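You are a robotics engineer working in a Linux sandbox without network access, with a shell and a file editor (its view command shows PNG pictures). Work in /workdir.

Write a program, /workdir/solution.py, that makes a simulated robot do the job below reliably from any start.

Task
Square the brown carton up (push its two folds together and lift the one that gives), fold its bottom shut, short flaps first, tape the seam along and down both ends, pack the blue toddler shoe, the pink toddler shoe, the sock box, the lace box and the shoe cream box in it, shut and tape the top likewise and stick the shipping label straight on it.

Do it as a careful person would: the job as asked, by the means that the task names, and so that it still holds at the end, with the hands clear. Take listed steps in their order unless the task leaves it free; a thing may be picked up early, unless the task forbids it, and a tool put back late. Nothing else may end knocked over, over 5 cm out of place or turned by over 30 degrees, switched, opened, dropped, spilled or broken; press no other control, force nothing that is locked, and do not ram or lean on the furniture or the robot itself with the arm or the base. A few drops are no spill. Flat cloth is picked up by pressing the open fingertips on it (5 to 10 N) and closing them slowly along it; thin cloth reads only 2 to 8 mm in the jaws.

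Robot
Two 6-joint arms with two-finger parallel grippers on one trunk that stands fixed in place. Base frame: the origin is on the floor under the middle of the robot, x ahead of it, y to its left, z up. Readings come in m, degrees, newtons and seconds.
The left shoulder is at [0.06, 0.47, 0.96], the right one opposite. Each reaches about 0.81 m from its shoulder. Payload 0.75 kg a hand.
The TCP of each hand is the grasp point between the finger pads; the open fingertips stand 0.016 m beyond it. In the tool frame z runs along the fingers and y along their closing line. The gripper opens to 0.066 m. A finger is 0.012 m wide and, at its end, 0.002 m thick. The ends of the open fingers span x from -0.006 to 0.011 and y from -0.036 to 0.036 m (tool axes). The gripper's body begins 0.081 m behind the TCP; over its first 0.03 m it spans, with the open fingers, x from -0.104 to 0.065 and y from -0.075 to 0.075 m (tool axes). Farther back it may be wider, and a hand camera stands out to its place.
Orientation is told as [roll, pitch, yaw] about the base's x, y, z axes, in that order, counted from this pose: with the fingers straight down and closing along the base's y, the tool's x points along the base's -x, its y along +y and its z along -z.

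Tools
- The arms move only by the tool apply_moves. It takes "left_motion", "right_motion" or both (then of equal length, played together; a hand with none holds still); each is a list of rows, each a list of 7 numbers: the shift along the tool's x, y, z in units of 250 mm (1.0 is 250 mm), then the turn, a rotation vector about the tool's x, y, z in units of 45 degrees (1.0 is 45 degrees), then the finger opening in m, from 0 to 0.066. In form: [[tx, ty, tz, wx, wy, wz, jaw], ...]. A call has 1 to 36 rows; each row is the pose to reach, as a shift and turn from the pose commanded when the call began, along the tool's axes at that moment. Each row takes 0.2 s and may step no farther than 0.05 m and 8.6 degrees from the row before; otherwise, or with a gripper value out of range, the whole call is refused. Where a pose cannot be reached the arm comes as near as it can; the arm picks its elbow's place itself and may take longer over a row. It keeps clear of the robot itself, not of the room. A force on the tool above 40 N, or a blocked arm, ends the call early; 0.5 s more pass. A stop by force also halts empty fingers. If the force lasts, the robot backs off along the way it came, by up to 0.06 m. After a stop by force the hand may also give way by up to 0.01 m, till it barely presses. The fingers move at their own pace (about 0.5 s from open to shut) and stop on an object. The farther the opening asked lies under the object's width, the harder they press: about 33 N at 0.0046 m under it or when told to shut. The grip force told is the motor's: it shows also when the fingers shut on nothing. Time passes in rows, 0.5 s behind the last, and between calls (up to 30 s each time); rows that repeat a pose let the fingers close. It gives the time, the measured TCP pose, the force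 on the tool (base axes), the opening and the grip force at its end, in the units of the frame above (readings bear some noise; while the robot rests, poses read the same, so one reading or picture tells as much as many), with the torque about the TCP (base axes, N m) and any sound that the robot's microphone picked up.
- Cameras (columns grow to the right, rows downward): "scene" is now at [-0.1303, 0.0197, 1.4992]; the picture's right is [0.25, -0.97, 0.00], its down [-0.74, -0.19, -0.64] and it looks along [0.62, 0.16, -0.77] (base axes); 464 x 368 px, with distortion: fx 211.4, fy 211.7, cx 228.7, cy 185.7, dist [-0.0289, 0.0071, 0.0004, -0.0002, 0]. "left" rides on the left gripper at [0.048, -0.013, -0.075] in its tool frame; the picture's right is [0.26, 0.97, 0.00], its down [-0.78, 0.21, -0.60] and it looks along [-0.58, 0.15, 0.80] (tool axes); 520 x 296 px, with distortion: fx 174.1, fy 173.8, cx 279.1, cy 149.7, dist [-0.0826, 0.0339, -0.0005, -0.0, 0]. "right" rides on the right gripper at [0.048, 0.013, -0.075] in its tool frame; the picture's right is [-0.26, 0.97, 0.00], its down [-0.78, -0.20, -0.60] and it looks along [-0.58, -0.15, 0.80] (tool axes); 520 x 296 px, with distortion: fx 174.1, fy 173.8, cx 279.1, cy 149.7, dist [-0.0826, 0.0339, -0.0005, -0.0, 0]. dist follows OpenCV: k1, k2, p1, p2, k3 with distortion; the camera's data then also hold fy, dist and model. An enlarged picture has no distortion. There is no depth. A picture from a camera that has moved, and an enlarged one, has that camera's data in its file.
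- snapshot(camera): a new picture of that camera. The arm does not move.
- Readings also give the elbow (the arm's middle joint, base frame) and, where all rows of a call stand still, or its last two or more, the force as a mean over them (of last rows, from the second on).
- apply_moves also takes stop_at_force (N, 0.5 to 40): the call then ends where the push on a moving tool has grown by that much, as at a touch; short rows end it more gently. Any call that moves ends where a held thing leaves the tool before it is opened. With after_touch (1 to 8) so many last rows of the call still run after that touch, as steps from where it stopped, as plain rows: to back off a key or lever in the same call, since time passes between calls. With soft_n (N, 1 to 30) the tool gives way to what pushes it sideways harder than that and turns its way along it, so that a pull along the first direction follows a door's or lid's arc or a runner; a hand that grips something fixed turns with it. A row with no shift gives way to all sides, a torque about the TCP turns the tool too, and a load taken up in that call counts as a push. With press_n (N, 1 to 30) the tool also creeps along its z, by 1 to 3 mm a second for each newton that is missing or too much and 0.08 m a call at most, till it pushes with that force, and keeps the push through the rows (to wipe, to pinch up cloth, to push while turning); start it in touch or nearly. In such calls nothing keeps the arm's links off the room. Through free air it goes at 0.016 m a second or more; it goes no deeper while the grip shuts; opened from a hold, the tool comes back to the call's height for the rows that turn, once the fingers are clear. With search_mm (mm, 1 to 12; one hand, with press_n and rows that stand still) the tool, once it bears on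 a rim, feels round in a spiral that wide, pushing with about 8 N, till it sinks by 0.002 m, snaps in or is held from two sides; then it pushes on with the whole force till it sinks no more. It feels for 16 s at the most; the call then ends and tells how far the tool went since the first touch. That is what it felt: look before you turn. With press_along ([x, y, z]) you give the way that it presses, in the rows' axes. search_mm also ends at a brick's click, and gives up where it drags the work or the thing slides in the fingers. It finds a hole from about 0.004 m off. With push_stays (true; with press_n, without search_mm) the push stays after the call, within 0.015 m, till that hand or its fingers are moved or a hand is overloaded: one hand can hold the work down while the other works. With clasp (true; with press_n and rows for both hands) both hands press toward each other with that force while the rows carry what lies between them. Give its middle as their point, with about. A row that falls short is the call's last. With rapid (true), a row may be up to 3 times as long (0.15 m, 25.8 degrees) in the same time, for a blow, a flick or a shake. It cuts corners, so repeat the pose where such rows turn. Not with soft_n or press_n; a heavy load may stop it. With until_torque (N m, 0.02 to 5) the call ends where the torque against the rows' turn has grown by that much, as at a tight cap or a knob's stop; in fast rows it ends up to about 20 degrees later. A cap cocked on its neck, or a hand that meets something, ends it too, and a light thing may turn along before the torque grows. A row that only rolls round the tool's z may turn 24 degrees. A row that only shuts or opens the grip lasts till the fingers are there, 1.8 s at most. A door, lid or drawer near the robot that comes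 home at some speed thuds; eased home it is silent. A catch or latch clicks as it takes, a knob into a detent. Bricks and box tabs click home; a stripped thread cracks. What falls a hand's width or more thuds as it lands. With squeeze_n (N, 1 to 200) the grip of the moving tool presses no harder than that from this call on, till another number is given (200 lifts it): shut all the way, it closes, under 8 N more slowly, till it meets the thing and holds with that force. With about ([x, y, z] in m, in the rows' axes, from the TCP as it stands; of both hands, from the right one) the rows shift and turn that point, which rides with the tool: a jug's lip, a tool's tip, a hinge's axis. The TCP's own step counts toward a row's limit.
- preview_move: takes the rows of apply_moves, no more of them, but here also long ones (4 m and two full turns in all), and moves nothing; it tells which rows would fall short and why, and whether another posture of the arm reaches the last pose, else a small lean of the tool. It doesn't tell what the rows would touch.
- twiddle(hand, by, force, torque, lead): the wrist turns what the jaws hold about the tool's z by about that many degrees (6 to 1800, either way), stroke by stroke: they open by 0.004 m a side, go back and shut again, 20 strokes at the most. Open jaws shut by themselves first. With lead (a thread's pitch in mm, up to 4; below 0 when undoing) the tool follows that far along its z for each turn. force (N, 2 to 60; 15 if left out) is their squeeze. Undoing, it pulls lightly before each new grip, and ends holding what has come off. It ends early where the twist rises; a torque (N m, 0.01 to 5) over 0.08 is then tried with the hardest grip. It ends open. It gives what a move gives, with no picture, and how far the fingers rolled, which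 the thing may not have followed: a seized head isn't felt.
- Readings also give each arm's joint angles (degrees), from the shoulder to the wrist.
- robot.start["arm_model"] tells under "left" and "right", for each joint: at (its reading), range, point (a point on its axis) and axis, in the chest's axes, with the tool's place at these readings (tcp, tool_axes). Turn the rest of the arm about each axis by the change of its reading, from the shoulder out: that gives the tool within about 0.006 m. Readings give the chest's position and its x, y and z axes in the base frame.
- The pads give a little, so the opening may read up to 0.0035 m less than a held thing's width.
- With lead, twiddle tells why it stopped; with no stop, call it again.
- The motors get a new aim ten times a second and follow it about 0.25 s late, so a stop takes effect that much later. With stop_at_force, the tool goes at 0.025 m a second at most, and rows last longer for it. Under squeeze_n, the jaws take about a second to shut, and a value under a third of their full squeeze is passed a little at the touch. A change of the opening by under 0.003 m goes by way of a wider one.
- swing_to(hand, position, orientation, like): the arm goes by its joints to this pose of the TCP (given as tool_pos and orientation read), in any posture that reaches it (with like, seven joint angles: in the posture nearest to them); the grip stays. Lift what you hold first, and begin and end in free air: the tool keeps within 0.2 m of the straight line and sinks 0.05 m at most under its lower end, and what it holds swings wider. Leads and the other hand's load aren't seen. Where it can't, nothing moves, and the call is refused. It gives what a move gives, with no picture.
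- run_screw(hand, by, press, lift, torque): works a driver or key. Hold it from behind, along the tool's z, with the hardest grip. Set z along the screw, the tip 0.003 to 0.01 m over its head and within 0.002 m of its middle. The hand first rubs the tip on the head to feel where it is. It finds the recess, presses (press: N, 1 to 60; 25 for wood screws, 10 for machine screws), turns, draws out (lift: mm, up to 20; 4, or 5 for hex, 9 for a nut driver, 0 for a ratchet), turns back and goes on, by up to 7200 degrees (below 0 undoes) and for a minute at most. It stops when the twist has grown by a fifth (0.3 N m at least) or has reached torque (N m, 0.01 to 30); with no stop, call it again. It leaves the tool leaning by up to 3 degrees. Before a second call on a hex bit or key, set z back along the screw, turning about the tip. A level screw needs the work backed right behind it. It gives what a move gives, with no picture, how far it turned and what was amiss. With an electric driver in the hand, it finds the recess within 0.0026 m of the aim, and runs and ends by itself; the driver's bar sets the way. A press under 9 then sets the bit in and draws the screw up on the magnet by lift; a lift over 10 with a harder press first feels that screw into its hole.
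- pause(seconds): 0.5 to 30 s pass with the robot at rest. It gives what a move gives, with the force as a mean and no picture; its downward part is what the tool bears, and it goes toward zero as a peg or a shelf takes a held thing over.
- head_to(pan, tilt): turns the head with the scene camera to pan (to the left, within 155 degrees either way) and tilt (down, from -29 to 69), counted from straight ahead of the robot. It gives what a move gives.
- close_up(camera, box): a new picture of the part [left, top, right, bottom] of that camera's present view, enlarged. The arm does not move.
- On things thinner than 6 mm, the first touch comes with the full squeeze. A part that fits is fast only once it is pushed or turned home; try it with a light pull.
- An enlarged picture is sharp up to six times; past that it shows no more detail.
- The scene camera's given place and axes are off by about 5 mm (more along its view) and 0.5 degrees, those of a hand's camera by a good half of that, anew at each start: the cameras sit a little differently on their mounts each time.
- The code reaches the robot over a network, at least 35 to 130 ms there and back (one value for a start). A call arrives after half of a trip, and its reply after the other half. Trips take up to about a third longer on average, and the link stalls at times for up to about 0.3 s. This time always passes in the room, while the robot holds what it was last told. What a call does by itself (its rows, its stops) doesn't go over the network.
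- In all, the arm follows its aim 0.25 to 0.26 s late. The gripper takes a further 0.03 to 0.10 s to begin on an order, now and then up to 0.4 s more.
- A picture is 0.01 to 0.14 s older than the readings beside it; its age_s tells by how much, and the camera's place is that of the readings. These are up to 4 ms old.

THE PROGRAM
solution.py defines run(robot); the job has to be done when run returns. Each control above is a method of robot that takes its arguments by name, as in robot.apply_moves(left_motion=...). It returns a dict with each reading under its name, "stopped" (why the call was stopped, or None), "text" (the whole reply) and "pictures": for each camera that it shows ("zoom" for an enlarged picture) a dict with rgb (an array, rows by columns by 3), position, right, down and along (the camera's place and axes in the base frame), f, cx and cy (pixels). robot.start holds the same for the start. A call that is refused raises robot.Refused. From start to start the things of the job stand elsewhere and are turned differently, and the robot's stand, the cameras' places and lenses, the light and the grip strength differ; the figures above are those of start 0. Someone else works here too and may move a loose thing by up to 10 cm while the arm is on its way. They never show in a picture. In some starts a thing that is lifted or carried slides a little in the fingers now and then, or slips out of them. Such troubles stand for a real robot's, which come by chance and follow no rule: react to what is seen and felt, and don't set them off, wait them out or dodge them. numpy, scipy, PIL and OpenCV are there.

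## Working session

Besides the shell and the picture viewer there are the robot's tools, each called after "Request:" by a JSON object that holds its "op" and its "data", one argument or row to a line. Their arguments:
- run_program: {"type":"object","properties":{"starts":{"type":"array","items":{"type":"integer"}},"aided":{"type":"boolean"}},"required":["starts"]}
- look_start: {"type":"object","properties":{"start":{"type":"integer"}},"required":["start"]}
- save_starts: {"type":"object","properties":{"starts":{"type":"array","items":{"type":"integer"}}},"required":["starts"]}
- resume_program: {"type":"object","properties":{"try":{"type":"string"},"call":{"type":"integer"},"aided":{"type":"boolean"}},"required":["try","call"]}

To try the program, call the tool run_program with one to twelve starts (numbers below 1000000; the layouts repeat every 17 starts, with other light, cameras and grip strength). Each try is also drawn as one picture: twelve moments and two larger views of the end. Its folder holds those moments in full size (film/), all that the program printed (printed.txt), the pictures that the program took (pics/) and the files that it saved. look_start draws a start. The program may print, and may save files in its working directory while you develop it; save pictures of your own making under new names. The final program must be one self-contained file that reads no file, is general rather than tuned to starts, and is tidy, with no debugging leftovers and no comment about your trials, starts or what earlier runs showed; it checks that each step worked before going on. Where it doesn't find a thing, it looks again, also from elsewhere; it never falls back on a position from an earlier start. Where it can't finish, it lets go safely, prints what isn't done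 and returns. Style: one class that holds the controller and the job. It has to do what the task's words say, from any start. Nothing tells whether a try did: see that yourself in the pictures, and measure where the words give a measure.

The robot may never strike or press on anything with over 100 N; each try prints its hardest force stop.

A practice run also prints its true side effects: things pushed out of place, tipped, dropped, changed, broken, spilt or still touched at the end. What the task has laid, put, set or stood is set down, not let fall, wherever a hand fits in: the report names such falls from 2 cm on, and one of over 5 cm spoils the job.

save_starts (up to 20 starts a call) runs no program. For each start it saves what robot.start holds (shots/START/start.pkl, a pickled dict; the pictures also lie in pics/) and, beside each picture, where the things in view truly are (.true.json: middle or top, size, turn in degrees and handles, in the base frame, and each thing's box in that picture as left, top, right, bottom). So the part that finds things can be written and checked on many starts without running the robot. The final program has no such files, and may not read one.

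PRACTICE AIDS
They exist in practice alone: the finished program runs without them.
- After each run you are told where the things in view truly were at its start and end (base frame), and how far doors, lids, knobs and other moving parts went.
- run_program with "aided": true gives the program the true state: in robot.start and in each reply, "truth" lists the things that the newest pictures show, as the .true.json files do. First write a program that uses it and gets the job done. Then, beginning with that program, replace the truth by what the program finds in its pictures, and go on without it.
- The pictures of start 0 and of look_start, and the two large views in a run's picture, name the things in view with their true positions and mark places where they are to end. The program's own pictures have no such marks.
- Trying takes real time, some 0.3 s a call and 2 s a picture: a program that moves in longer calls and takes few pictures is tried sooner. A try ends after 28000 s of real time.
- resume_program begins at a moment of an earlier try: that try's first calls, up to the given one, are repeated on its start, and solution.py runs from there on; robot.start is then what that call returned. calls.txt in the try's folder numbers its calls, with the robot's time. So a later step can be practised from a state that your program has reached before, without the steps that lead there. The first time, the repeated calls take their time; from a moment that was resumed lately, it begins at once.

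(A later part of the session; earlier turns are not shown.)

Request:
{"op": "run_program", "data": {
  "starts": [0],
  "aided": true
}}

```text
start 0: the program ran to its end; ended at 1 s after 9 calls; force stops 0; side effects: none; picture: runs/003_start0/film.png
truly, at the start (base frame, m): blue toddler shoe middle [0.463, 0.081, 0.781], turned 6.0 degrees; brown carton inside top [0.348, 0.396, 0.828], turned -81.0 degrees; pink toddler shoe middle [0.462, -0.056, 0.781], turned 153.0 degrees; sock box middle [0.281, -0.082, 0.756], turned -96.0 degrees; lace box middle [0.292, 0.024, 0.752], turned -105.0 degrees; shoe cream box middle [0.337, -0.174, 0.757], turned -76.0 degrees; shipping label middle [0.694, 0.45, 0.815], turned -61.0 degrees; brown carton left bottom flap middle [0.298, 0.429, 0.749], turned to 0.0 degrees (shut 90.0, open 0.0); brown carton front bottom flap middle [0.3, 0.389, 0.742], turned to 0.0 degrees (shut 90.0, open 0.0); brown carton left wall middle [0.391, 0.443, 0.749], turned to 2.0 degrees (shut 90.0, open 0.0); brown carton left top flap middle [0.485, 0.458, 0.749], turned to 0.0 degrees (shut 90.0, open 0.0); brown carton back bottom flap middle [0.325, 0.221, 0.752], turned to 0.0 degrees (shut 90.0, open 0.0); brown carton front top flap middle [0.495, 0.419, 0.742], turned to 0.0 degrees (shut 90.0, open 0.0); brown carton back wall middle [0.423, 0.236, 0.752], turned to 178.0 degrees (shut 90.0, open 0.0); brown carton back top flap middle [0.521, 0.251, 0.752], turned to 0.0 degrees (shut 90.0, open 0.0)
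truly, at the end (base frame, m): blue toddler shoe middle [0.463, 0.081, 0.781], turned 6.0 degrees; brown carton inside top [0.348, 0.396, 0.828], turned -81.0 degrees; pink toddler shoe middle [0.462, -0.056, 0.781], turned 153.0 degrees; sock box middle [0.281, -0.082, 0.756], turned -96.0 degrees; lace box middle [0.292, 0.024, 0.752], turned -105.0 degrees; shoe cream box middle [0.337, -0.174, 0.757], turned -76.0 degrees; shipping label middle [0.694, 0.45, 0.815], turned -61.0 degrees; brown carton left bottom flap middle [0.298, 0.429, 0.749], turned to 0.0 degrees (shut 90.0, open 0.0); brown carton left wall middle [0.391, 0.443, 0.749], turned to 2.0 degrees (shut 90.0, open 0.0); brown carton front bottom flap middle [0.3, 0.389, 0.742], turned to 0.0 degrees (shut 90.0, open 0.0); brown carton left top flap middle [0.485, 0.458, 0.749], turned to 0.0 degrees (shut 90.0, open 0.0); brown carton front top flap middle [0.495, 0.419, 0.742], turned to 0.0 degrees (shut 90.0, open 0.0); brown carton back bottom flap middle [0.325, 0.221, 0.752], turned to 0.0 degrees (shut 90.0, open 0.0); brown carton back wall middle [0.423, 0.236, 0.752], turned to 178.0 degrees (shut 90.0, open 0.0); brown carton back top flap middle [0.521, 0.251, 0.752], turned to 0.0 degrees (shut 90.0, open 0.0); red tape gun middle [0.497, 0.693, 0.769], turned 29.0 degrees
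truly, parts that move: brown carton left bottom flap turns from 90 (shut) to 0 (open) degrees: 0 at the start, 0 to 0 on the way, 0 at the end; brown carton front bottom flap turns from 90 (shut) to 0 (open) degrees: 0 at the start, 0 to 0 on the way, 0 at the end; brown carton left wall turns from 90 (shut) to 0 (open) degrees: 2 at the start, 2 to 2 on the way, 2 at the end; brown carton left top flap turns from 90 (shut) to 0 (open) degrees: 0 at the start, 0 to 0 on the way, 0 at the end; brown carton back bottom flap turns from 90 (shut) to 0 (open) degrees: 0 at the start, 0 to 0 on the way, 0 at the end; brown carton front top flap turns from 90 (shut) to 0 (open) degrees: 0 at the start, 0 to 0 on the way, 0 at the end; brown carton back wall turns from 90 (shut) to 0 (open) degrees: 178 at the start, 178 to 178 on the way, 178 at the end; brown carton back top flap turns from 90 (shut) to 0 (open) degrees: 0 at the start, 0 to 0 on the way, 0 at the end
.0, 0.0]}, {'name': 'brown carton back bottom flap', 'centre': [0.325, 0.221, 0.752], 'handles': [[0.297, 0.176, 0.752]], 'moves': 'turns', 'axis': [0.15, -0.99, 0.0], 'pivot': [0.368, 0.227, 0.752], 'now': 0.0, 'shut_open': [90.0, 0.0]}, {'name': 'brown carton front top flap', 'centre': [0.495, 0.419, 0.742], 'handles': [[0.53, 0.424, 0.742]], 'moves': 'turns', 'axis': [0.15, -0.99, 0.0], 'pivot': [0.452, 0.412, 0.742], 'now': 0.0, 'shut_open': [90.0, 0.0]}, {'name': 'brown carton back wall', 'centre': [0.423, 0.236, 0.752], 'moves': 'turns', 'axis': [-0.99, -0.15, 0.0], 'pivot': [0.442, 0.112, 0.75], 'now': 178.0, 'shut_open': [90.0, 0.0]}, {'name': 'brown carton back top flap', 'centre': [0.521, 0.251, 0.752], 'handles': [[0.555, 0.256, 0.752]], 'moves': 'turns', 'axis': [-0.15, 0.99, 0.0], 'pivot': [0.478, 0.244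, 0.752], 'now': 0.0, 'shut_open': [90.0, 0.0]}]
['Refused', 'start']
4.37 times; it has an f, cx and cy of its own
{'position': array([-0.1303,  0.0197,  1.4992]), 'right': array([ 0.2488, -0.9685,  0.    ]), 'down': array([-0.7437, -0.1911, -0.6406]), 'along': array([ 0.6205,  0.1594, -0.7679]), 'f': 924.5, 'cx': 27.9, 'cy': 90.8, 'age_s': 0.11} (374, 464, 3)
time_s: 1.1
left_tool_pos: [0.3308, 0.4227, 1.0433]
left_orientation: [0.0, 0.9, 0.1]
left_wrist_force: [3.9, -0.1, 0.7]
left_wrist_torque: [-0.06, 0.03, 0.08]
left_gripper_width: 0.0661
left_finger_force: 0.1
left_joint angles: [9.8, -15.2, 0.0, 109.4, 0.1, 86.7, 9.9]
left_elbow: [0.0389, 0.474, 1.2649]
right_tool_pos: [0.4087, -0.5683, 1.0288]
right_orientation: [0.4, 1.6, -0.1]
right_wrist_force: [-1.0, 0.0, -1.5]
right_wrist_torque: [-0.07, -0.06, -0.01]
right_gripper_width: 0.0661
right_finger_force: 0.0
right_joint angles: [-15.7, 1.9, 0.0, 93.8, -0.1, 86.0, -15.5]
right_elbow: [0.1269, -0.4888, 1.2579]
left joints allow a turn about the tool's z of: [180.0, -160.0]
chest position: [-0.0001, 0.0, 0.9601]
chest axes: [[1.0, 0.0, 0.0], [0.0, 1.0, 0.0], [0.0, 0.0, 1.0]]
head pan, tilt: [14.4, 50.2]
dict_keys(['stopped', 'text', 'time_s', 'left_tool_pos', 'left_orientation', 'left_wrist_force', 'left_wrist_torque', 'left_gripper_width', 'left_finger_force', 'left_joint angles', 'left_elbow', 'right_tool_pos', 'right_orientation', 'right_wrist_force', 'right_wrist_torque', 'right_gripper_width', 'right_finger_force', 'right_joint angles', 'right_elbow', "left joints allow a turn about the tool's z of", 'chest position', 'chest axes', 'head pan, tilt', 'truth', 'pictures']) dict_keys([])
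```

```bash
cd /workdir; ls -R runs/003_start0 | head -70; python3 -c "
import cv2, numpy as np, glob
fs=sorted(glob.glob('runs/003_start0/pics/*zoom*.png'))
ims=[cv2.resize(cv2.imread(f),(700,540),interpolation=cv2.INTER_CUBIC) for f in fs]
cv2.imwrite('pics/a.png',np.vstack([np.hstack(ims[0:2]),np.hstack(ims[2:4])]))
cv2.imwrite('pics/b.png',np.vstack([np.hstack(ims[4:6]),np.hstack(ims[6:8])]))
"
```

```text
runs/003_start0:
calls.txt
film
film.png
pics
printed.txt
solution.py

runs/003_start0/film:
00_0s.png
01_0s.png
02_0s.png
03_0s.png
04_0s.png
05_0s.png
06_1s.png
07_1s.png
08_1s.png
09_1s.png
10_1s.png
11_1s.png

runs/003_start0/pics:
000_left.json
000_left.png
000_right.json
000_right.png
000_scene.json
000_scene.png
001_zoom.json
001_zoom.png
002_zoom.json
002_zoom.png
003_zoom.json
003_zoom.png
004_zoom.json
004_zoom.png
005_zoom.json
005_zoom.png
006_zoom.json
006_zoom.png
007_zoom.json
007_zoom.png
008_zoom.json
008_zoom.png
```

View /workdir/pics/a.png

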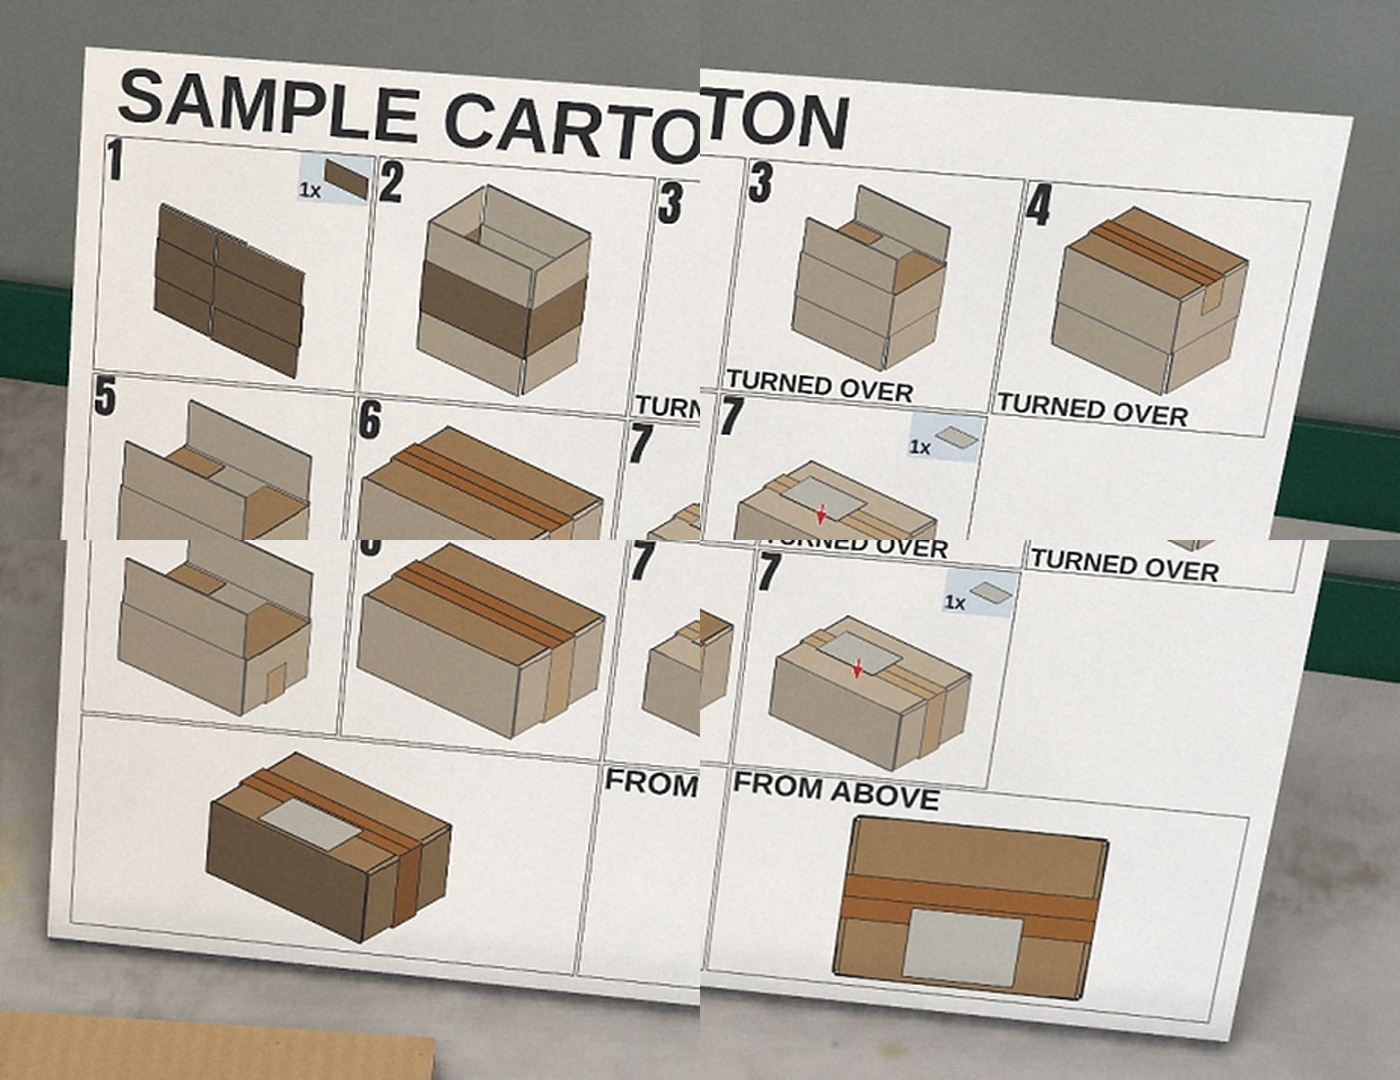

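View /workdir/pics/b.png

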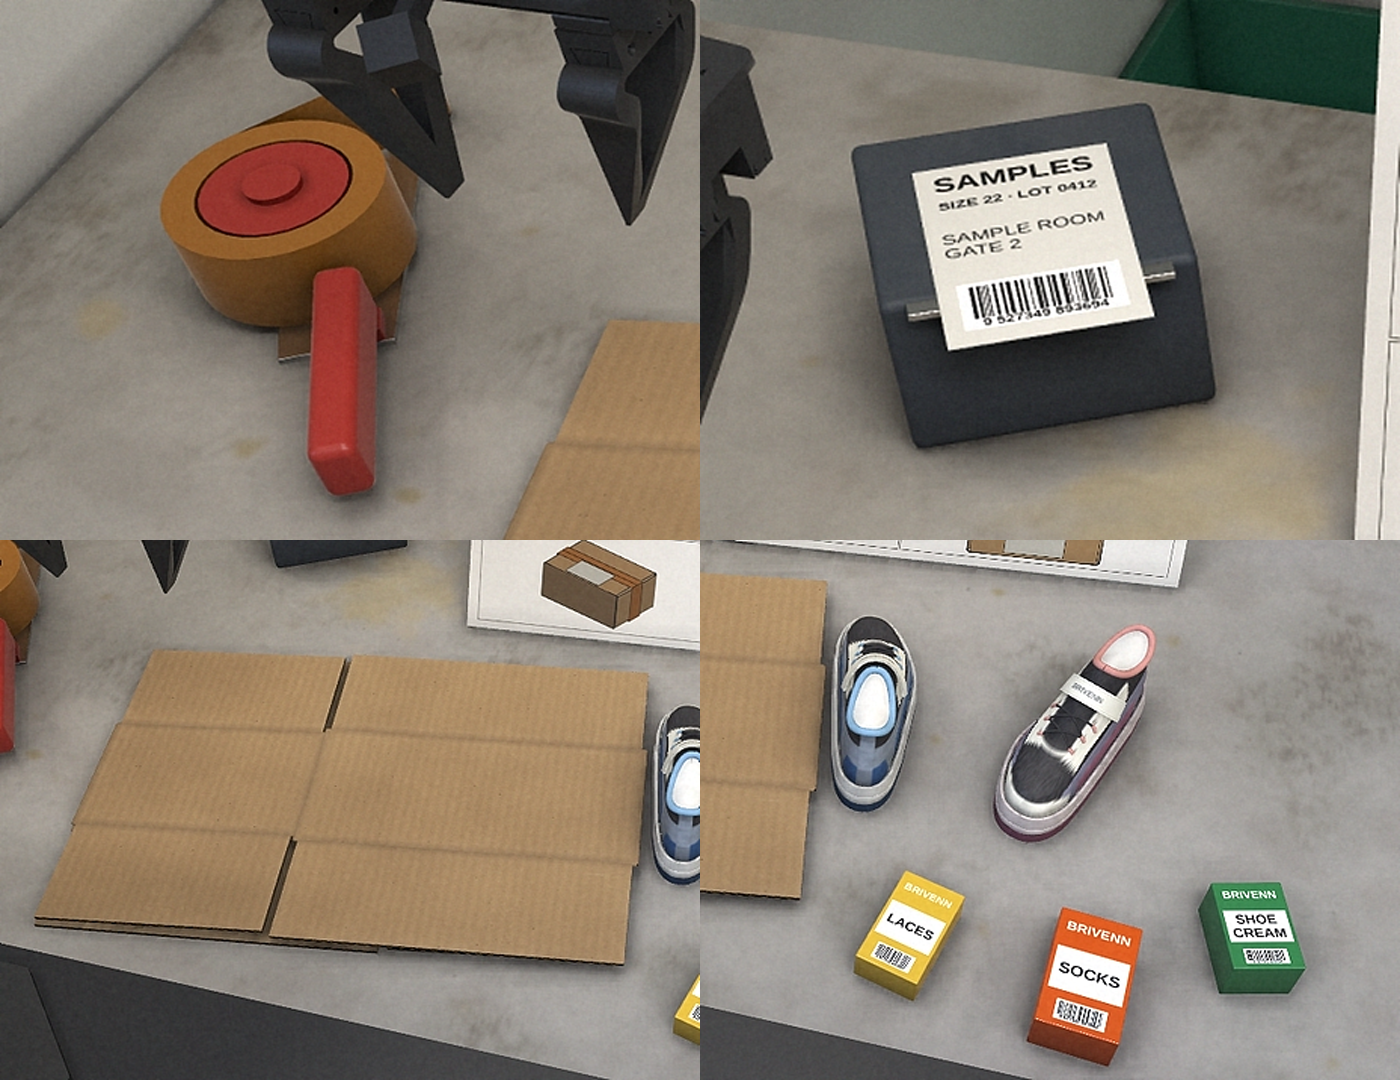

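View /workdir/runs/003_start0/film.png

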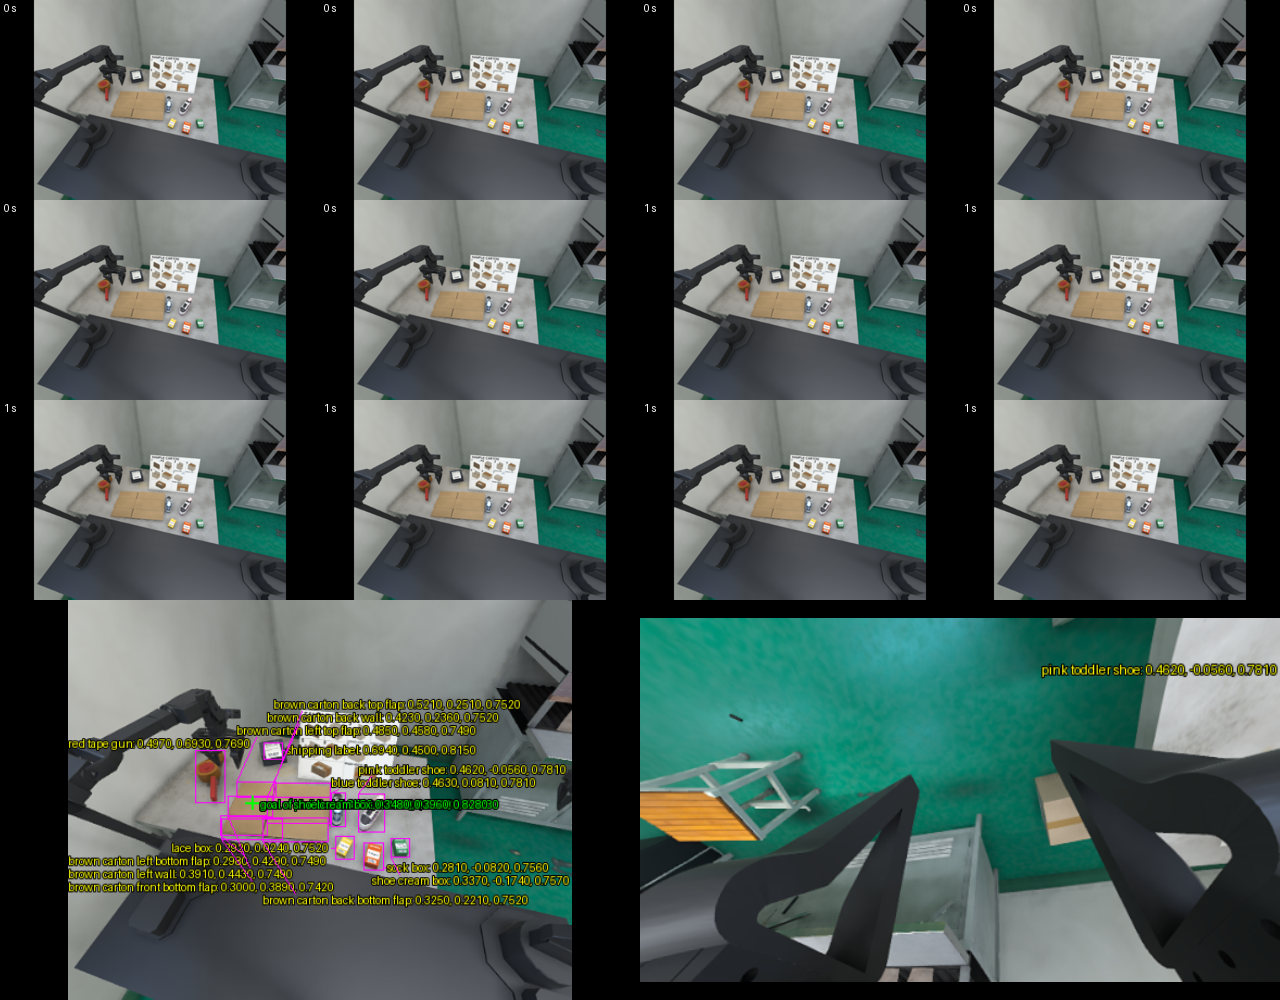

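```bash
cd /workdir; cat > lib.py <<'E'
import numpy as np, time, cv2, pickle, os
from scipy.spatial.transform import Rotation as Rot, Slerp
np.set_printoptions(precision=3,suppress=True,linewidth=160)
R0=np.diag([-1.,1,-1])
def V(*a): return np.array(a,float)
def unit(v): v=np.asarray(v,float); return v/np.linalg.norm(v)
def rot(axis,deg): return Rot.from_rotvec(unit(axis)*np.radians(deg)).as_matrix()
X,Y,Z=np.eye(3)
def rpy2R(o): return Rot.from_euler('xyz',o,degrees=True).as_matrix()@R0
def R2rpy(R): return Rot.from_matrix(R@R0.T).as_euler('xyz',degrees=True)
def frame(z,y):
    z=unit(z); y=np.asarray(y,float); y=unit(y-z*(y@z)); return np.column_stack([np.cross(y,z),y,z])
def framex(z,x):
    z=unit(z); x=np.asarray(x,float); x=unit(x-z*(x@z)); return np.column_stack([x,np.cross(z,x),z])
class Bot:
    def __init__(s,robot):
        s.r=robot; s.last=robot.start; s.n=0
        s.cmd={h:[*s.meas(h),s.last[h+'_gripper_width']] for h in ('left','right')}
        for h in s.cmd: s.cmd[h][2]=min(0.066,max(0,s.cmd[h][2]))
    def meas(s,h): return np.array(s.last[h+'_tool_pos']),rpy2R(s.last[h+'_orientation'])
    def call(s,name,**k):
        r=getattr(s.r,name)(**k); s.n+=1
        if 'left_tool_pos' in r: s.last=r
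        return r
    def swing(s,h,p,R,**k):
        r=s.call('swing_to',hand=h,position=list(map(float,p)),orientation=list(map(float,R2rpy(R))),**k)
        s.cmd[h][:2]=[np.array(p,float),R]; return r
    def move(s,left=None,right=None,step=0.04,astep=8,hold=0,**k):
        W={h:(w if isinstance(w,list) else [w]) for h,w in (('left',left),('right',right)) if w is not None}
        n=max(len(w) for w in W.values())
        cur={h:list(s.cmd[h]) for h in W}; P={h:[] for h in W}
        for i in range(n):
            T={}; m=1
            for h in W:
                w=list(W[h][min(i,len(W[h])-1)]); w+= [None]*(3-len(w))
                T[h]=[c if x is None else x for x,c in zip(w,cur[h])]; T[h][0]=np.array(T[h][0],float)
                m=max(m,np.linalg.norm(T[h][0]-cur[h][0])/step,np.degrees(Rot.from_matrix(cur[h][1].T@T[h][1]).magnitude())/astep)
            m=int(np.ceil(m-1e-6))
            for h in W:
                rv=Rot.from_matrix(cur[h][1].T@T[h][1]).as_rotvec()
                for j in range(1,m+1):
                    t=j/m; P[h].append([cur[h][0]*(1-t)+T[h][0]*t,cur[h][1]@Rot.from_rotvec(rv*t).as_matrix(),T[h][2]])
                cur[h]=T[h]
        for h in W: P[h]+=[P[h][-1]]*hold
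        N=len(next(iter(P.values())))
        for a in range(0,N,36):
            A={}
            for h in W:
                p0,R_,_=s.cmd[h]
                A[h+'_motion']=[[*map(float,R_.T@(p-p0)/0.25),*map(float,Rot.from_matrix(R_.T@R).as_rotvec(degrees=True)/45),float(j)] for p,R,j in P[h][a:a+36]]
            r=s.call('apply_moves',**A,**k)
            for h in W: s.cmd[h]=list(P[h][a:a+36][-1])
            if r['stopped']:
                print('STOP',s.n,r['stopped'])
                for h in W: s.cmd[h][:2]=s.meas(h)
                break
        return r
    def rep(s,tag='',hs=('left','right')):
        o=f"[{s.n}] t={s.last['time_s']} {tag}"
        for h in hs:
            p,R=s.meas(h)
            o+=f"\n   {h[0]} p={p} e={np.round((p-s.cmd[h][0])*1e3).astype(int)} a={np.round(Rot.from_matrix(R@s.cmd[h][1].T).as_rotvec(degrees=True),1)} F={s.last[h+'_wrist_force']} w={s.last[h+'_gripper_width']} q={np.round(s.last[h+'_joint angles']).astype(int)}"
        for k,v in s.last.items():
            if 'sound' in k or 'heard' in k: o+=f' {k}={v}'
        print(o)
    def zoom(s,box,cam='scene'):
        r=s.call('close_up',camera=cam,box=[int(b) for b in box]); s.truth={t['name']:t for t in r.get('truth',[])}; return r['pictures']['zoom']
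    def snap(s,cam='scene'):
        r=s.call('snapshot',camera=cam); s.truth={t['name']:t for t in r.get('truth',[])}; return r['pictures'][cam]
E
cat > solution.py <<'E'
import sys, os, time
print(os.getcwd())
sys.path.insert(0,'/workdir')
from lib import *
def look(b,h,cam,tgt,xdir):
    a=unit(tgt-cam)
    al=V(-0.58,0.15 if h=='left' else -0.15,0.8); 
    A=framex(al,X); B=framex(a,xdir)
    R=B@A.T
    p=cam-R@V(0.048,-0.013,-0.075)
    b.move(**{h:(p,R,0.066)}); b.rep('look',[h])
def run(robot):
    b=Bot(robot)
    g=V(0.54,0.70,0.769)
    t=time.time()
    look(b,'left',g+V(-0.06,0,0.25),g,-X); print(time.time()-t)
    b.snap('left'); b.zoom([190,60,370,220],'left'); print(b.truth.get('red tape gun'),time.time()-t)
    g=V(0.59,0.73,0.769)
    look(b,'left',g+V(0,0,0.2),g,-X)
    b.zoom([190,60,370,220],'left')
    look(b,'left',g+V(0.03,-0.16,0.14),g,-Z)
    b.zoom([190,60,370,220],'left')
    look(b,'left',g+V(-0.1,0.1,0.2),g,-X)
    b.zoom([190,60,370,220],'left')
    b.move(left=(V(0.4,0.25,0.95),rpy2R([0,0,-90])))
    b.zoom([100,60,260,230])
    b.move(left=(V(0.4,0.2,0.95),frame(-Y,X),0))
    b.zoom([100,80,260,230])
    b.rep()
    b.call('head_to',pan=45,tilt=40)
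    b.snap()
    b.zoom([180,140,270,220])
E
```

```text
(no output)
```

Request:
{"op": "run_program", "data": {
  "starts": [0],
  "aided": true
}}

```text
start 0: the program ran to its end; ended at 18 s after 16 calls; force stops 0; side effects: none; picture: runs/004_start0/film.png
truly, at the start (base frame, m): blue toddler shoe middle [0.463, 0.081, 0.781], turned 6.0 degrees; brown carton inside top [0.348, 0.396, 0.828], turned -81.0 degrees; pink toddler shoe middle [0.462, -0.056, 0.781], turned 153.0 degrees; sock box middle [0.281, -0.082, 0.756], turned -96.0 degrees; lace box middle [0.292, 0.024, 0.752], turned -105.0 degrees; shoe cream box middle [0.337, -0.174, 0.757], turned -76.0 degrees; shipping label middle [0.694, 0.45, 0.815], turned -61.0 degrees; brown carton left bottom flap middle [0.298, 0.429, 0.749], turned to 0.0 degrees (shut 90.0, open 0.0); brown carton front bottom flap middle [0.3, 0.389, 0.742], turned to 0.0 degrees (shut 90.0, open 0.0); brown carton left wall middle [0.391, 0.443, 0.749], turned to 2.0 degrees (shut 90.0, open 0.0); brown carton left top flap middle [0.485, 0.458, 0.749], turned to 0.0 degrees (shut 90.0, open 0.0); brown carton back bottom flap middle [0.325, 0.221, 0.752], turned to 0.0 degrees (shut 90.0, open 0.0); brown carton front top flap middle [0.495, 0.419, 0.742], turned to 0.0 degrees (shut 90.0, open 0.0); brown carton back wall middle [0.423, 0.236, 0.752], turned to 178.0 degrees (shut 90.0, open 0.0); brown carton back top flap middle [0.521, 0.251, 0.752], turned to 0.0 degrees (shut 90.0, open 0.0)
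truly, at the end (base frame, m): brown carton middle [0.397, 0.404, 0.742], turned -81.0 degrees; blue toddler shoe middle [0.463, 0.081, 0.781], turned 6.0 degrees; brown carton inside top [0.348, 0.396, 0.828], turned -81.0 degrees; pink toddler shoe middle [0.462, -0.056, 0.781], turned 153.0 degrees; sock box middle [0.281, -0.082, 0.756], turned -96.0 degrees; lace box middle [0.292, 0.024, 0.752], turned -105.0 degrees; shoe cream box middle [0.337, -0.174, 0.757], turned -76.0 degrees; shipping label middle [0.694, 0.45, 0.815], turned -61.0 degrees; brown carton back wall middle [0.423, 0.236, 0.752], turned to 178.0 degrees (shut 90.0, open 0.0); brown carton back bottom flap middle [0.325, 0.221, 0.752], turned to 0.0 degrees (shut 90.0, open 0.0); brown carton back top flap middle [0.521, 0.251, 0.752], turned to 0.0 degrees (shut 90.0, open 0.0); brown carton front bottom flap middle [0.3, 0.389, 0.742], turned to 0.0 degrees (shut 90.0, open 0.0); brown carton front top flap middle [0.495, 0.419, 0.742], turned to 0.0 degrees (shut 90.0, open 0.0); brown carton left wall middle [0.391, 0.443, 0.749], turned to 2.0 degrees (shut 90.0, open 0.0); brown carton left bottom flap middle [0.298, 0.429, 0.749], turned to 0.0 degrees (shut 90.0, open 0.0); brown carton left top flap middle [0.485, 0.458, 0.749], turned to 0.0 degrees (shut 90.0, open 0.0)
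truly, parts that move: brown carton left bottom flap turns from 90 (shut) to 0 (open) degrees: 0 at the start, 0 to 0 on the way, 0 at the end; brown carton front bottom flap turns from 90 (shut) to 0 (open) degrees: 0 at the start, 0 to 0 on the way, 0 at the end; brown carton left wall turns from 90 (shut) to 0 (open) degrees: 2 at the start, 2 to 2 on the way, 2 at the end; brown carton left top flap turns from 90 (shut) to 0 (open) degrees: 0 at the start, 0 to 0 on the way, 0 at the end; brown carton back bottom flap turns from 90 (shut) to 0 (open) degrees: 0 at the start, 0 to 0 on the way, 0 at the end; brown carton front top flap turns from 90 (shut) to 0 (open) degrees: 0 at the start, 0 to 0 on the way, 0 at the end; brown carton back wall turns from 90 (shut) to 0 (open) degrees: 178 at the start, 178 to 178 on the way, 178 at the end; brown carton back top flap turns from 90 (shut) to 0 (open) degrees: 0 at the start, 0 to 0 on the way, 0 at the end
/workdir/runs/004_start0
[1] t=2.5 look
   l p=[0.495 0.696 0.927] e=[-1 -3 -3] a=[-0.8  0.1  0.2] F=[-7.9, -3.6, -0.3] w=0.0661 q=[-28  52   0  35   0 117 -25]
2.3340632915496826
{'name': 'red tape gun', 'centre': [0.497, 0.693, 0.769], 'size': [0.307, 0.125, 0.058], 'yaw': 29.0, 'tilt': 0, 'foot_top_z': [0.74, 0.798], 'handles': [[0.424, 0.632, 0.769]]} 3.75370192527771
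[4] t=3.5 look
   l p=[0.506 0.702 0.918] e=[-79 -27  39] a=[ -0.8 -12.8   0.3] F=[-7.4, -4.6, -1.9] w=0.0661 q=[-28  61   0  20   0 124 -25]
[6] t=6.9 look
   l p=[0.534 0.606 0.889] e=[-75 -28  43] a=[ -0.8 -11.3   0.1] F=[5.4, 1.7, -1.4] w=0.0661 q=[-12  20   0 100 -16  39 100]
STOP 8 stopped in row 14 (left hand): the arm was blocked; the commanded pose is now the measured one
[8] t=10.5 look
   l p=[0.452 0.743 0.916] e=[0 0 0] a=[0. 0. 0.] F=[5.2, 4.1, -1.3] w=0.0661 q=[-46  46   0  54  27 106 -44]
[13] t=16.9 
   l p=[0.408 0.202 0.942] e=[ 8  2 -8] a=[ 2.5 -0.8  0.9] F=[1.1, 0.3, 2.2] w=0.0 q=[  11   26    0  120   99   81 -148]
   r p=[ 0.409 -0.568  1.029] e=[0 0 0] a=[0. 0. 0.] F=[1.0, 0.7, 0.4] w=0.0661 q=[-16   2   0  94   0  86 -16]
```

```bash
cd /workdir; cat > mont.py <<'E'
#!/usr/bin/env python3
# mont.py RUN [cols] [width] [sel...] -> pics/a.png
import sys,glob,cv2,numpy as np,os
run=sorted(glob.glob('/workdir/runs/*'))[-1] if sys.argv[1]=='-' else glob.glob(f'/workdir/runs/{int(sys.argv[1]):03d}_*')[0]
cols=int(sys.argv[2]); w=int(sys.argv[3])
fs=sorted(glob.glob(run+'/pics/*.png'),key=lambda f:int(os.path.basename(f).split('_')[0]))
fs=[f for f in fs if not os.path.basename(f).startswith('000')]
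if len(sys.argv)>4:
    if sys.argv[4]=='film': fs=sorted(glob.glob(run+'/film/*.png'))
    elif sys.argv[4].startswith('g:'): fs=sorted(glob.glob(run+'/'+sys.argv[4][2:]))
    elif ':' in sys.argv[4]: fs=eval('fs['+sys.argv[4]+']')
    else: fs=[fs[int(i)] for i in sys.argv[4:]]
ims=[]
for f in fs:
    im=cv2.imread(f); s=min(w/im.shape[1],0.8*w/im.shape[0]); im=cv2.resize(im,None,fx=s,fy=s,interpolation=cv2.INTER_AREA if s<1 else cv2.INTER_CUBIC)
    cv2.putText(im,os.path.basename(f)[:-4],(3,14),0,0.45,(0,255,255),1); ims.append(im)
h=max(i.shape[0] for i in ims); rows=-(-len(ims)//cols)
out=np.zeros((rows*h,cols*w,3),np.uint8)
for k,im in enumerate(ims): out[k//cols*h:k//cols*h+im.shape[0],k%cols*w:k%cols*w+im.shape[1]]=im[:,:w]
cv2.imwrite('/workdir/pics/a.png',out); print(run,len(fs),out.shape)
E
python3 mont.py - 3 520; cat runs/004_start0/calls.txt | cut -c1-200
```

```text
/workdir/runs/004_start0 9 (1248, 1560, 3)
1 2.5 s apply_moves
2 2.6 s snapshot
3 2.6 s close_up
4 3.5 s apply_moves
5 3.6 s close_up
6 6.9 s apply_moves
7 7.0 s close_up
8 10.5 s apply_moves
9 10.5 s close_up
10 13.7 s apply_moves
11 13.8 s close_up
12 16.9 s apply_moves
13 17.0 s close_up
14 18.4 s head_to
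15 18.4 s snapshot
16 18.5 s close_up
```

View /workdir/pics/a.png

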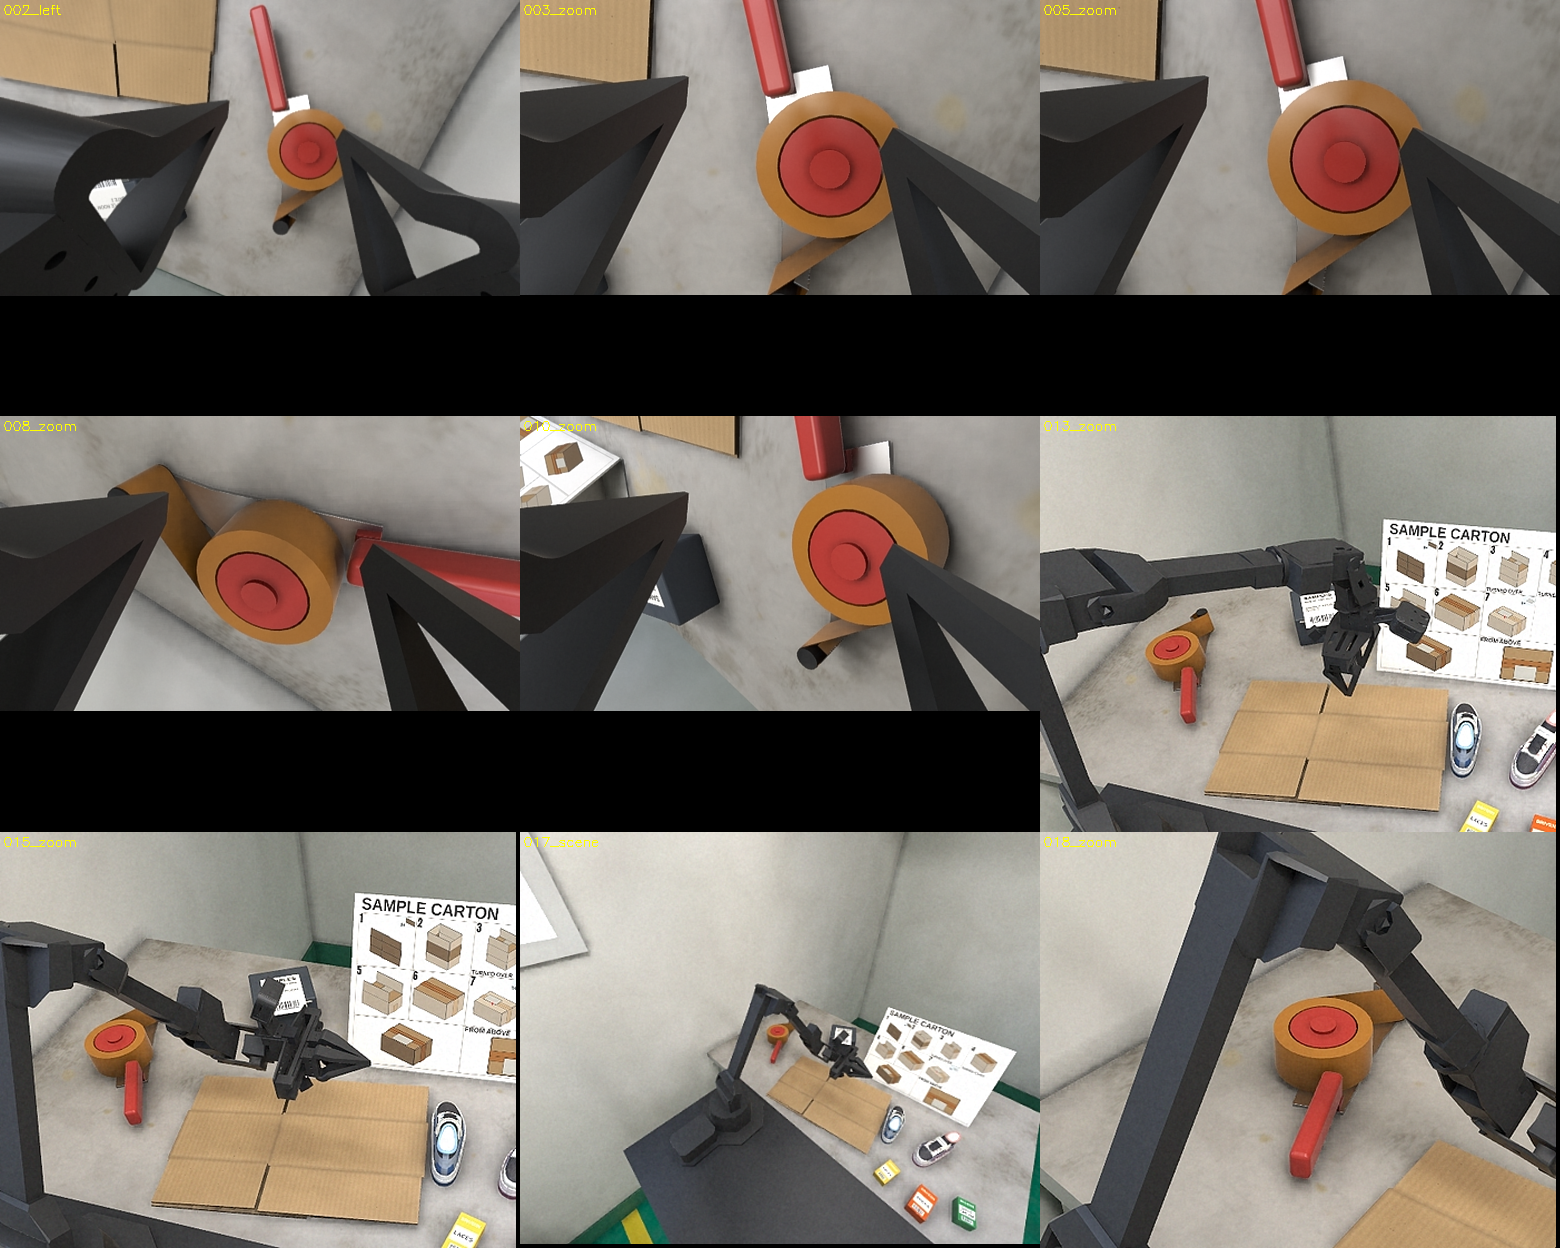

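```bash
cd /workdir; cat >> lib.py <<'E'
def proj(pic,P):
    d=np.asarray(P,float)-pic['position']; x=d@pic['right']/(d@pic['along']); y=d@pic['down']/(d@pic['along'])
    if 'dist' in pic:
        k1,k2,p1,p2,k3=pic['dist']; r=x*x+y*y; k=1+k1*r+k2*r*r
        x,y=x*k+2*p1*x*y+p2*(r+2*x*x),y*k+p1*(r+2*y*y)+2*p2*x*y
    return np.stack([pic['cx']+pic['f']*x,pic['cy']+pic.get('fy',pic['f'])*y],-1)
def ray(pic,uv):
    uv=np.asarray(uv,float); x=(uv[...,0]-pic['cx'])/pic['f']; y=(uv[...,1]-pic['cy'])/pic.get('fy',pic['f'])
    return x[...,None]*np.array(pic['right'])+y[...,None]*np.array(pic['down'])+np.array(pic['along'])
def onz(pic,uv,z):
    d=ray(pic,uv); p=np.array(pic['position']); return p+d*((z-p[2])/d[...,2])[...,None]
def _at(s,P,size,cam='scene',fresh=False):
    if cam=='scene':
        if fresh or not hasattr(s,'sc'):
            s.sc=s.r.start['pictures']['scene'] if (not fresh and 'scene' in s.r.start['pictures']) else s.snap()
        pic=s.sc; W,H=464,368
    else:
        p,R=s.meas(cam); g=1 if cam=='left' else -1
        pic=dict(position=p+R@V(0.048,-0.013*g,-0.075),right=R@V(0.26*g,0.97,0),down=R@V(-0.78,0.21*g,-0.6),along=R@V(-0.58,0.15*g,0.8),f=174.1,cx=279.1,cy=149.7); W,H=520,296
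    u,v=proj(pic,P); w=min(size/2/np.linalg.norm(P-pic['position'])*pic['f'],W/2-1); h=w*H/W
    u=np.clip(u,w,W-w); v=np.clip(v,h,H-h)
    return s.zoom([u-w,v-h,u+w,v+h],cam)
Bot.at=_at
E
cat > solution.py <<'E'
import sys, os, time
sys.path.insert(0,'/workdir')
from lib import *
def run(robot):
    b=Bot(robot)
    b.move(left=(V(0.55,0.72,0.93),rpy2R([0,10,28])))
    b.snap('left'); b.at(V(0.6,0.73,0.77),0.14,'left')
    b.move(left=(V(0.424,0.632,0.93),rpy2R([0,0,29])))
    b.snap('left')
    b.move(left=(V(0.424,0.632,0.775),rpy2R([0,0,29])),step=0.02); b.rep('',['left'])
    b.snap('left')
    b.move(left=(None,None,0),hold=3); b.rep('',['left'])
    b.move(left=(V(0.424,0.632,0.95),),step=0.02); b.rep('',['left'])
    b.snap('left'); print(b.truth.get('red tape gun'))
    b.move(left=(V(0.3,0.3,1.1),rpy2R([0,0,-90])),step=0.03); b.rep('',['left'])
    b.at(V(0.3,0.2,1.1),0.4);print(b.truth.get('red tape gun'))
    b.at(V(0.3,0.1,1.08),0.15)
    b.move(left=(V(0.3,0.3,1.1),rot(Y,-45)@rpy2R([0,0,-90])),step=0.03); b.rep('',['left'])
    b.at(V(0.3,0.2,1.1),0.4);print(b.truth.get('red tape gun'))
    b.at(V(0.3,0.1,1.1),0.15)
    b.move(left=(V(0.35,0.3,1.1),rot(Y,-90)@rpy2R([0,0,-90])),step=0.03); b.rep('',['left'])
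    b.at(V(0.35,0.2,1.1),0.4);print(b.truth.get('red tape gun'))
    b.at(V(0.35,0.1,1.1),0.15)
E
```

```text
(no output)
```

Request:
{"op": "run_program", "data": {
  "starts": [0],
  "aided": true
}}

```text
start 0: the program ran to its end; ended at 19 s after 19 calls; force stops 0; side effects: pk gun is still touched; picture: runs/005_start0/film.png
truly, at the start (base frame, m): blue toddler shoe middle [0.463, 0.081, 0.781], turned 6.0 degrees; brown carton inside top [0.348, 0.396, 0.828], turned -81.0 degrees; pink toddler shoe middle [0.462, -0.056, 0.781], turned 153.0 degrees; sock box middle [0.281, -0.082, 0.756], turned -96.0 degrees; lace box middle [0.292, 0.024, 0.752], turned -105.0 degrees; shoe cream box middle [0.337, -0.174, 0.757], turned -76.0 degrees; shipping label middle [0.694, 0.45, 0.815], turned -61.0 degrees; brown carton left bottom flap middle [0.298, 0.429, 0.749], turned to 0.0 degrees (shut 90.0, open 0.0); brown carton front bottom flap middle [0.3, 0.389, 0.742], turned to 0.0 degrees (shut 90.0, open 0.0); brown carton left wall middle [0.391, 0.443, 0.749], turned to 2.0 degrees (shut 90.0, open 0.0); brown carton left top flap middle [0.485, 0.458, 0.749], turned to 0.0 degrees (shut 90.0, open 0.0); brown carton back bottom flap middle [0.325, 0.221, 0.752], turned to 0.0 degrees (shut 90.0, open 0.0); brown carton front top flap middle [0.495, 0.419, 0.742], turned to 0.0 degrees (shut 90.0, open 0.0); brown carton back wall middle [0.423, 0.236, 0.752], turned to 178.0 degrees (shut 90.0, open 0.0); brown carton back top flap middle [0.521, 0.251, 0.752], turned to 0.0 degrees (shut 90.0, open 0.0)
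truly, at the end (base frame, m): brown carton middle [0.396, 0.401, 0.742], turned -81.0 degrees; blue toddler shoe middle [0.463, 0.081, 0.781], turned 6.0 degrees; brown carton inside top [0.347, 0.394, 0.828], turned -81.0 degrees; pink toddler shoe middle [0.462, -0.056, 0.781], turned 153.0 degrees; sock box middle [0.281, -0.082, 0.756], turned -96.0 degrees; lace box middle [0.292, 0.024, 0.752], turned -105.0 degrees; shoe cream box middle [0.337, -0.174, 0.757], turned -76.0 degrees; shipping label middle [0.694, 0.45, 0.815], turned -61.0 degrees; red tape gun middle [0.448, 0.268, 1.101], turned -28.0 degrees; brown carton back bottom flap middle [0.324, 0.218, 0.752], turned to 0.0 degrees (shut 90.0, open 0.0); brown carton back wall middle [0.422, 0.234, 0.752], turned to 178.0 degrees (shut 90.0, open 0.0); brown carton front bottom flap middle [0.298, 0.386, 0.742], turned to 0.0 degrees (shut 90.0, open 0.0); brown carton left bottom flap middle [0.296, 0.427, 0.749], turned to 0.0 degrees (shut 90.0, open 0.0); brown carton left wall middle [0.39, 0.441, 0.749], turned to 2.0 degrees (shut 90.0, open 0.0); brown carton back top flap middle [0.52, 0.249, 0.752], turned to 0.0 degrees (shut 90.0, open 0.0); brown carton front top flap middle [0.494, 0.416, 0.742], turned to 0.0 degrees (shut 90.0, open 0.0)
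truly, parts that move: brown carton left bottom flap turns from 90 (shut) to 0 (open) degrees: 0 at the start, 0 to 0 on the way, 0 at the end; brown carton front bottom flap turns from 90 (shut) to 0 (open) degrees: 0 at the start, 0 to 0 on the way, 0 at the end; brown carton left wall turns from 90 (shut) to 0 (open) degrees: 2 at the start, 2 to 2 on the way, 2 at the end; brown carton left top flap turns from 90 (shut) to 0 (open) degrees: 0 at the start, 0 to 0 on the way, 0 at the end; brown carton back bottom flap turns from 90 (shut) to 0 (open) degrees: 0 at the start, 0 to 0 on the way, 0 at the end; brown carton front top flap turns from 90 (shut) to 0 (open) degrees: 0 at the start, 0 to 0 on the way, 0 at the end; brown carton back wall turns from 90 (shut) to 0 (open) degrees: 178 at the start, 178 to 178 on the way, 178 at the end; brown carton back top flap turns from 90 (shut) to 0 (open) degrees: 0 at the start, 0 to 0 on the way, 0 at the end
[6] t=6.9 
   l p=[0.422 0.631 0.779] e=[-2 -1  4] a=[-0.3 -0.6  0.2] F=[0.8, 1.0, 1.1] w=0.0661 q=[-24  27   0 110   1  42   4]
[8] t=9.1 
   l p=[0.423 0.631 0.778] e=[-1 -1  3] a=[-0.3 -0.7  0.1] F=[0.9, 0.6, 5.0] w=0.0217 q=[-24  28   0 110   1  42   4]
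[9] t=11.4 
   l p=[0.416 0.626 0.934] e=[ -8  -6 -16] a=[-1.6  1.9 -0.2] F=[0.1, -0.4, -6.2] w=0.0217 q=[-24  11   0 100   1  71   4]
{'name': 'red tape gun', 'centre': [0.472, 0.669, 0.857], 'size': [0.307, 0.125, 0.058], 'yaw': 26.0, 'tilt': 43, 'foot_top_z': [0.729, 0.986], 'handles': [[0.418, 0.624, 0.922]]}
[11] t=15.1 
   l p=[0.295 0.302 1.095] e=[-5  2 -5] a=[1.  0.4 0.6] F=[-2.6, 2.8, -6.8] w=0.0217 q=[ 36 -12   0  97  -1  97 -54]
{'name': 'red tape gun', 'centre': [0.304, 0.249, 1.004], 'size': [0.307, 0.125, 0.058], 'yaw': -95.0, 'tilt': 56, 'foot_top_z': [0.857, 1.151], 'handles': [[0.292, 0.301, 1.082]]}
[14] t=16.9 
   l p=[0.295 0.299 1.093] e=[-5 -1 -7] a=[1.5 1.4 0. ] F=[1.2, -1.7, -1.1] w=0.0217 q=[ 61 -30   0 122 -41  70 -21]
{'name': 'red tape gun', 'centre': [0.368, 0.258, 1.025], 'size': [0.307, 0.125, 0.058], 'yaw': -42.0, 'tilt': 69, 'foot_top_z': [0.871, 1.179], 'handles': [[0.303, 0.304, 1.077]]}
[17] t=18.8 
   l p=[0.346 0.298 1.095] e=[-4 -2 -5] a=[ 0.5  1.2 -0.2] F=[-0.3, 0.4, -2.0] w=0.0217 q=[  63  -23    0  145 -104   67   34]
{'name': 'red tape gun', 'centre': [0.448, 0.269, 1.1], 'size': [0.307, 0.125, 0.058], 'yaw': -28.0, 'tilt': 89, 'foot_top_z': [1.027, 1.174], 'handles': [[0.365, 0.313, 1.09]]}
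```

```bash
cd /workdir; python3 mont.py - 4 464
```

```text
/workdir/runs/005_start0 11 (1113, 1856, 3)
```

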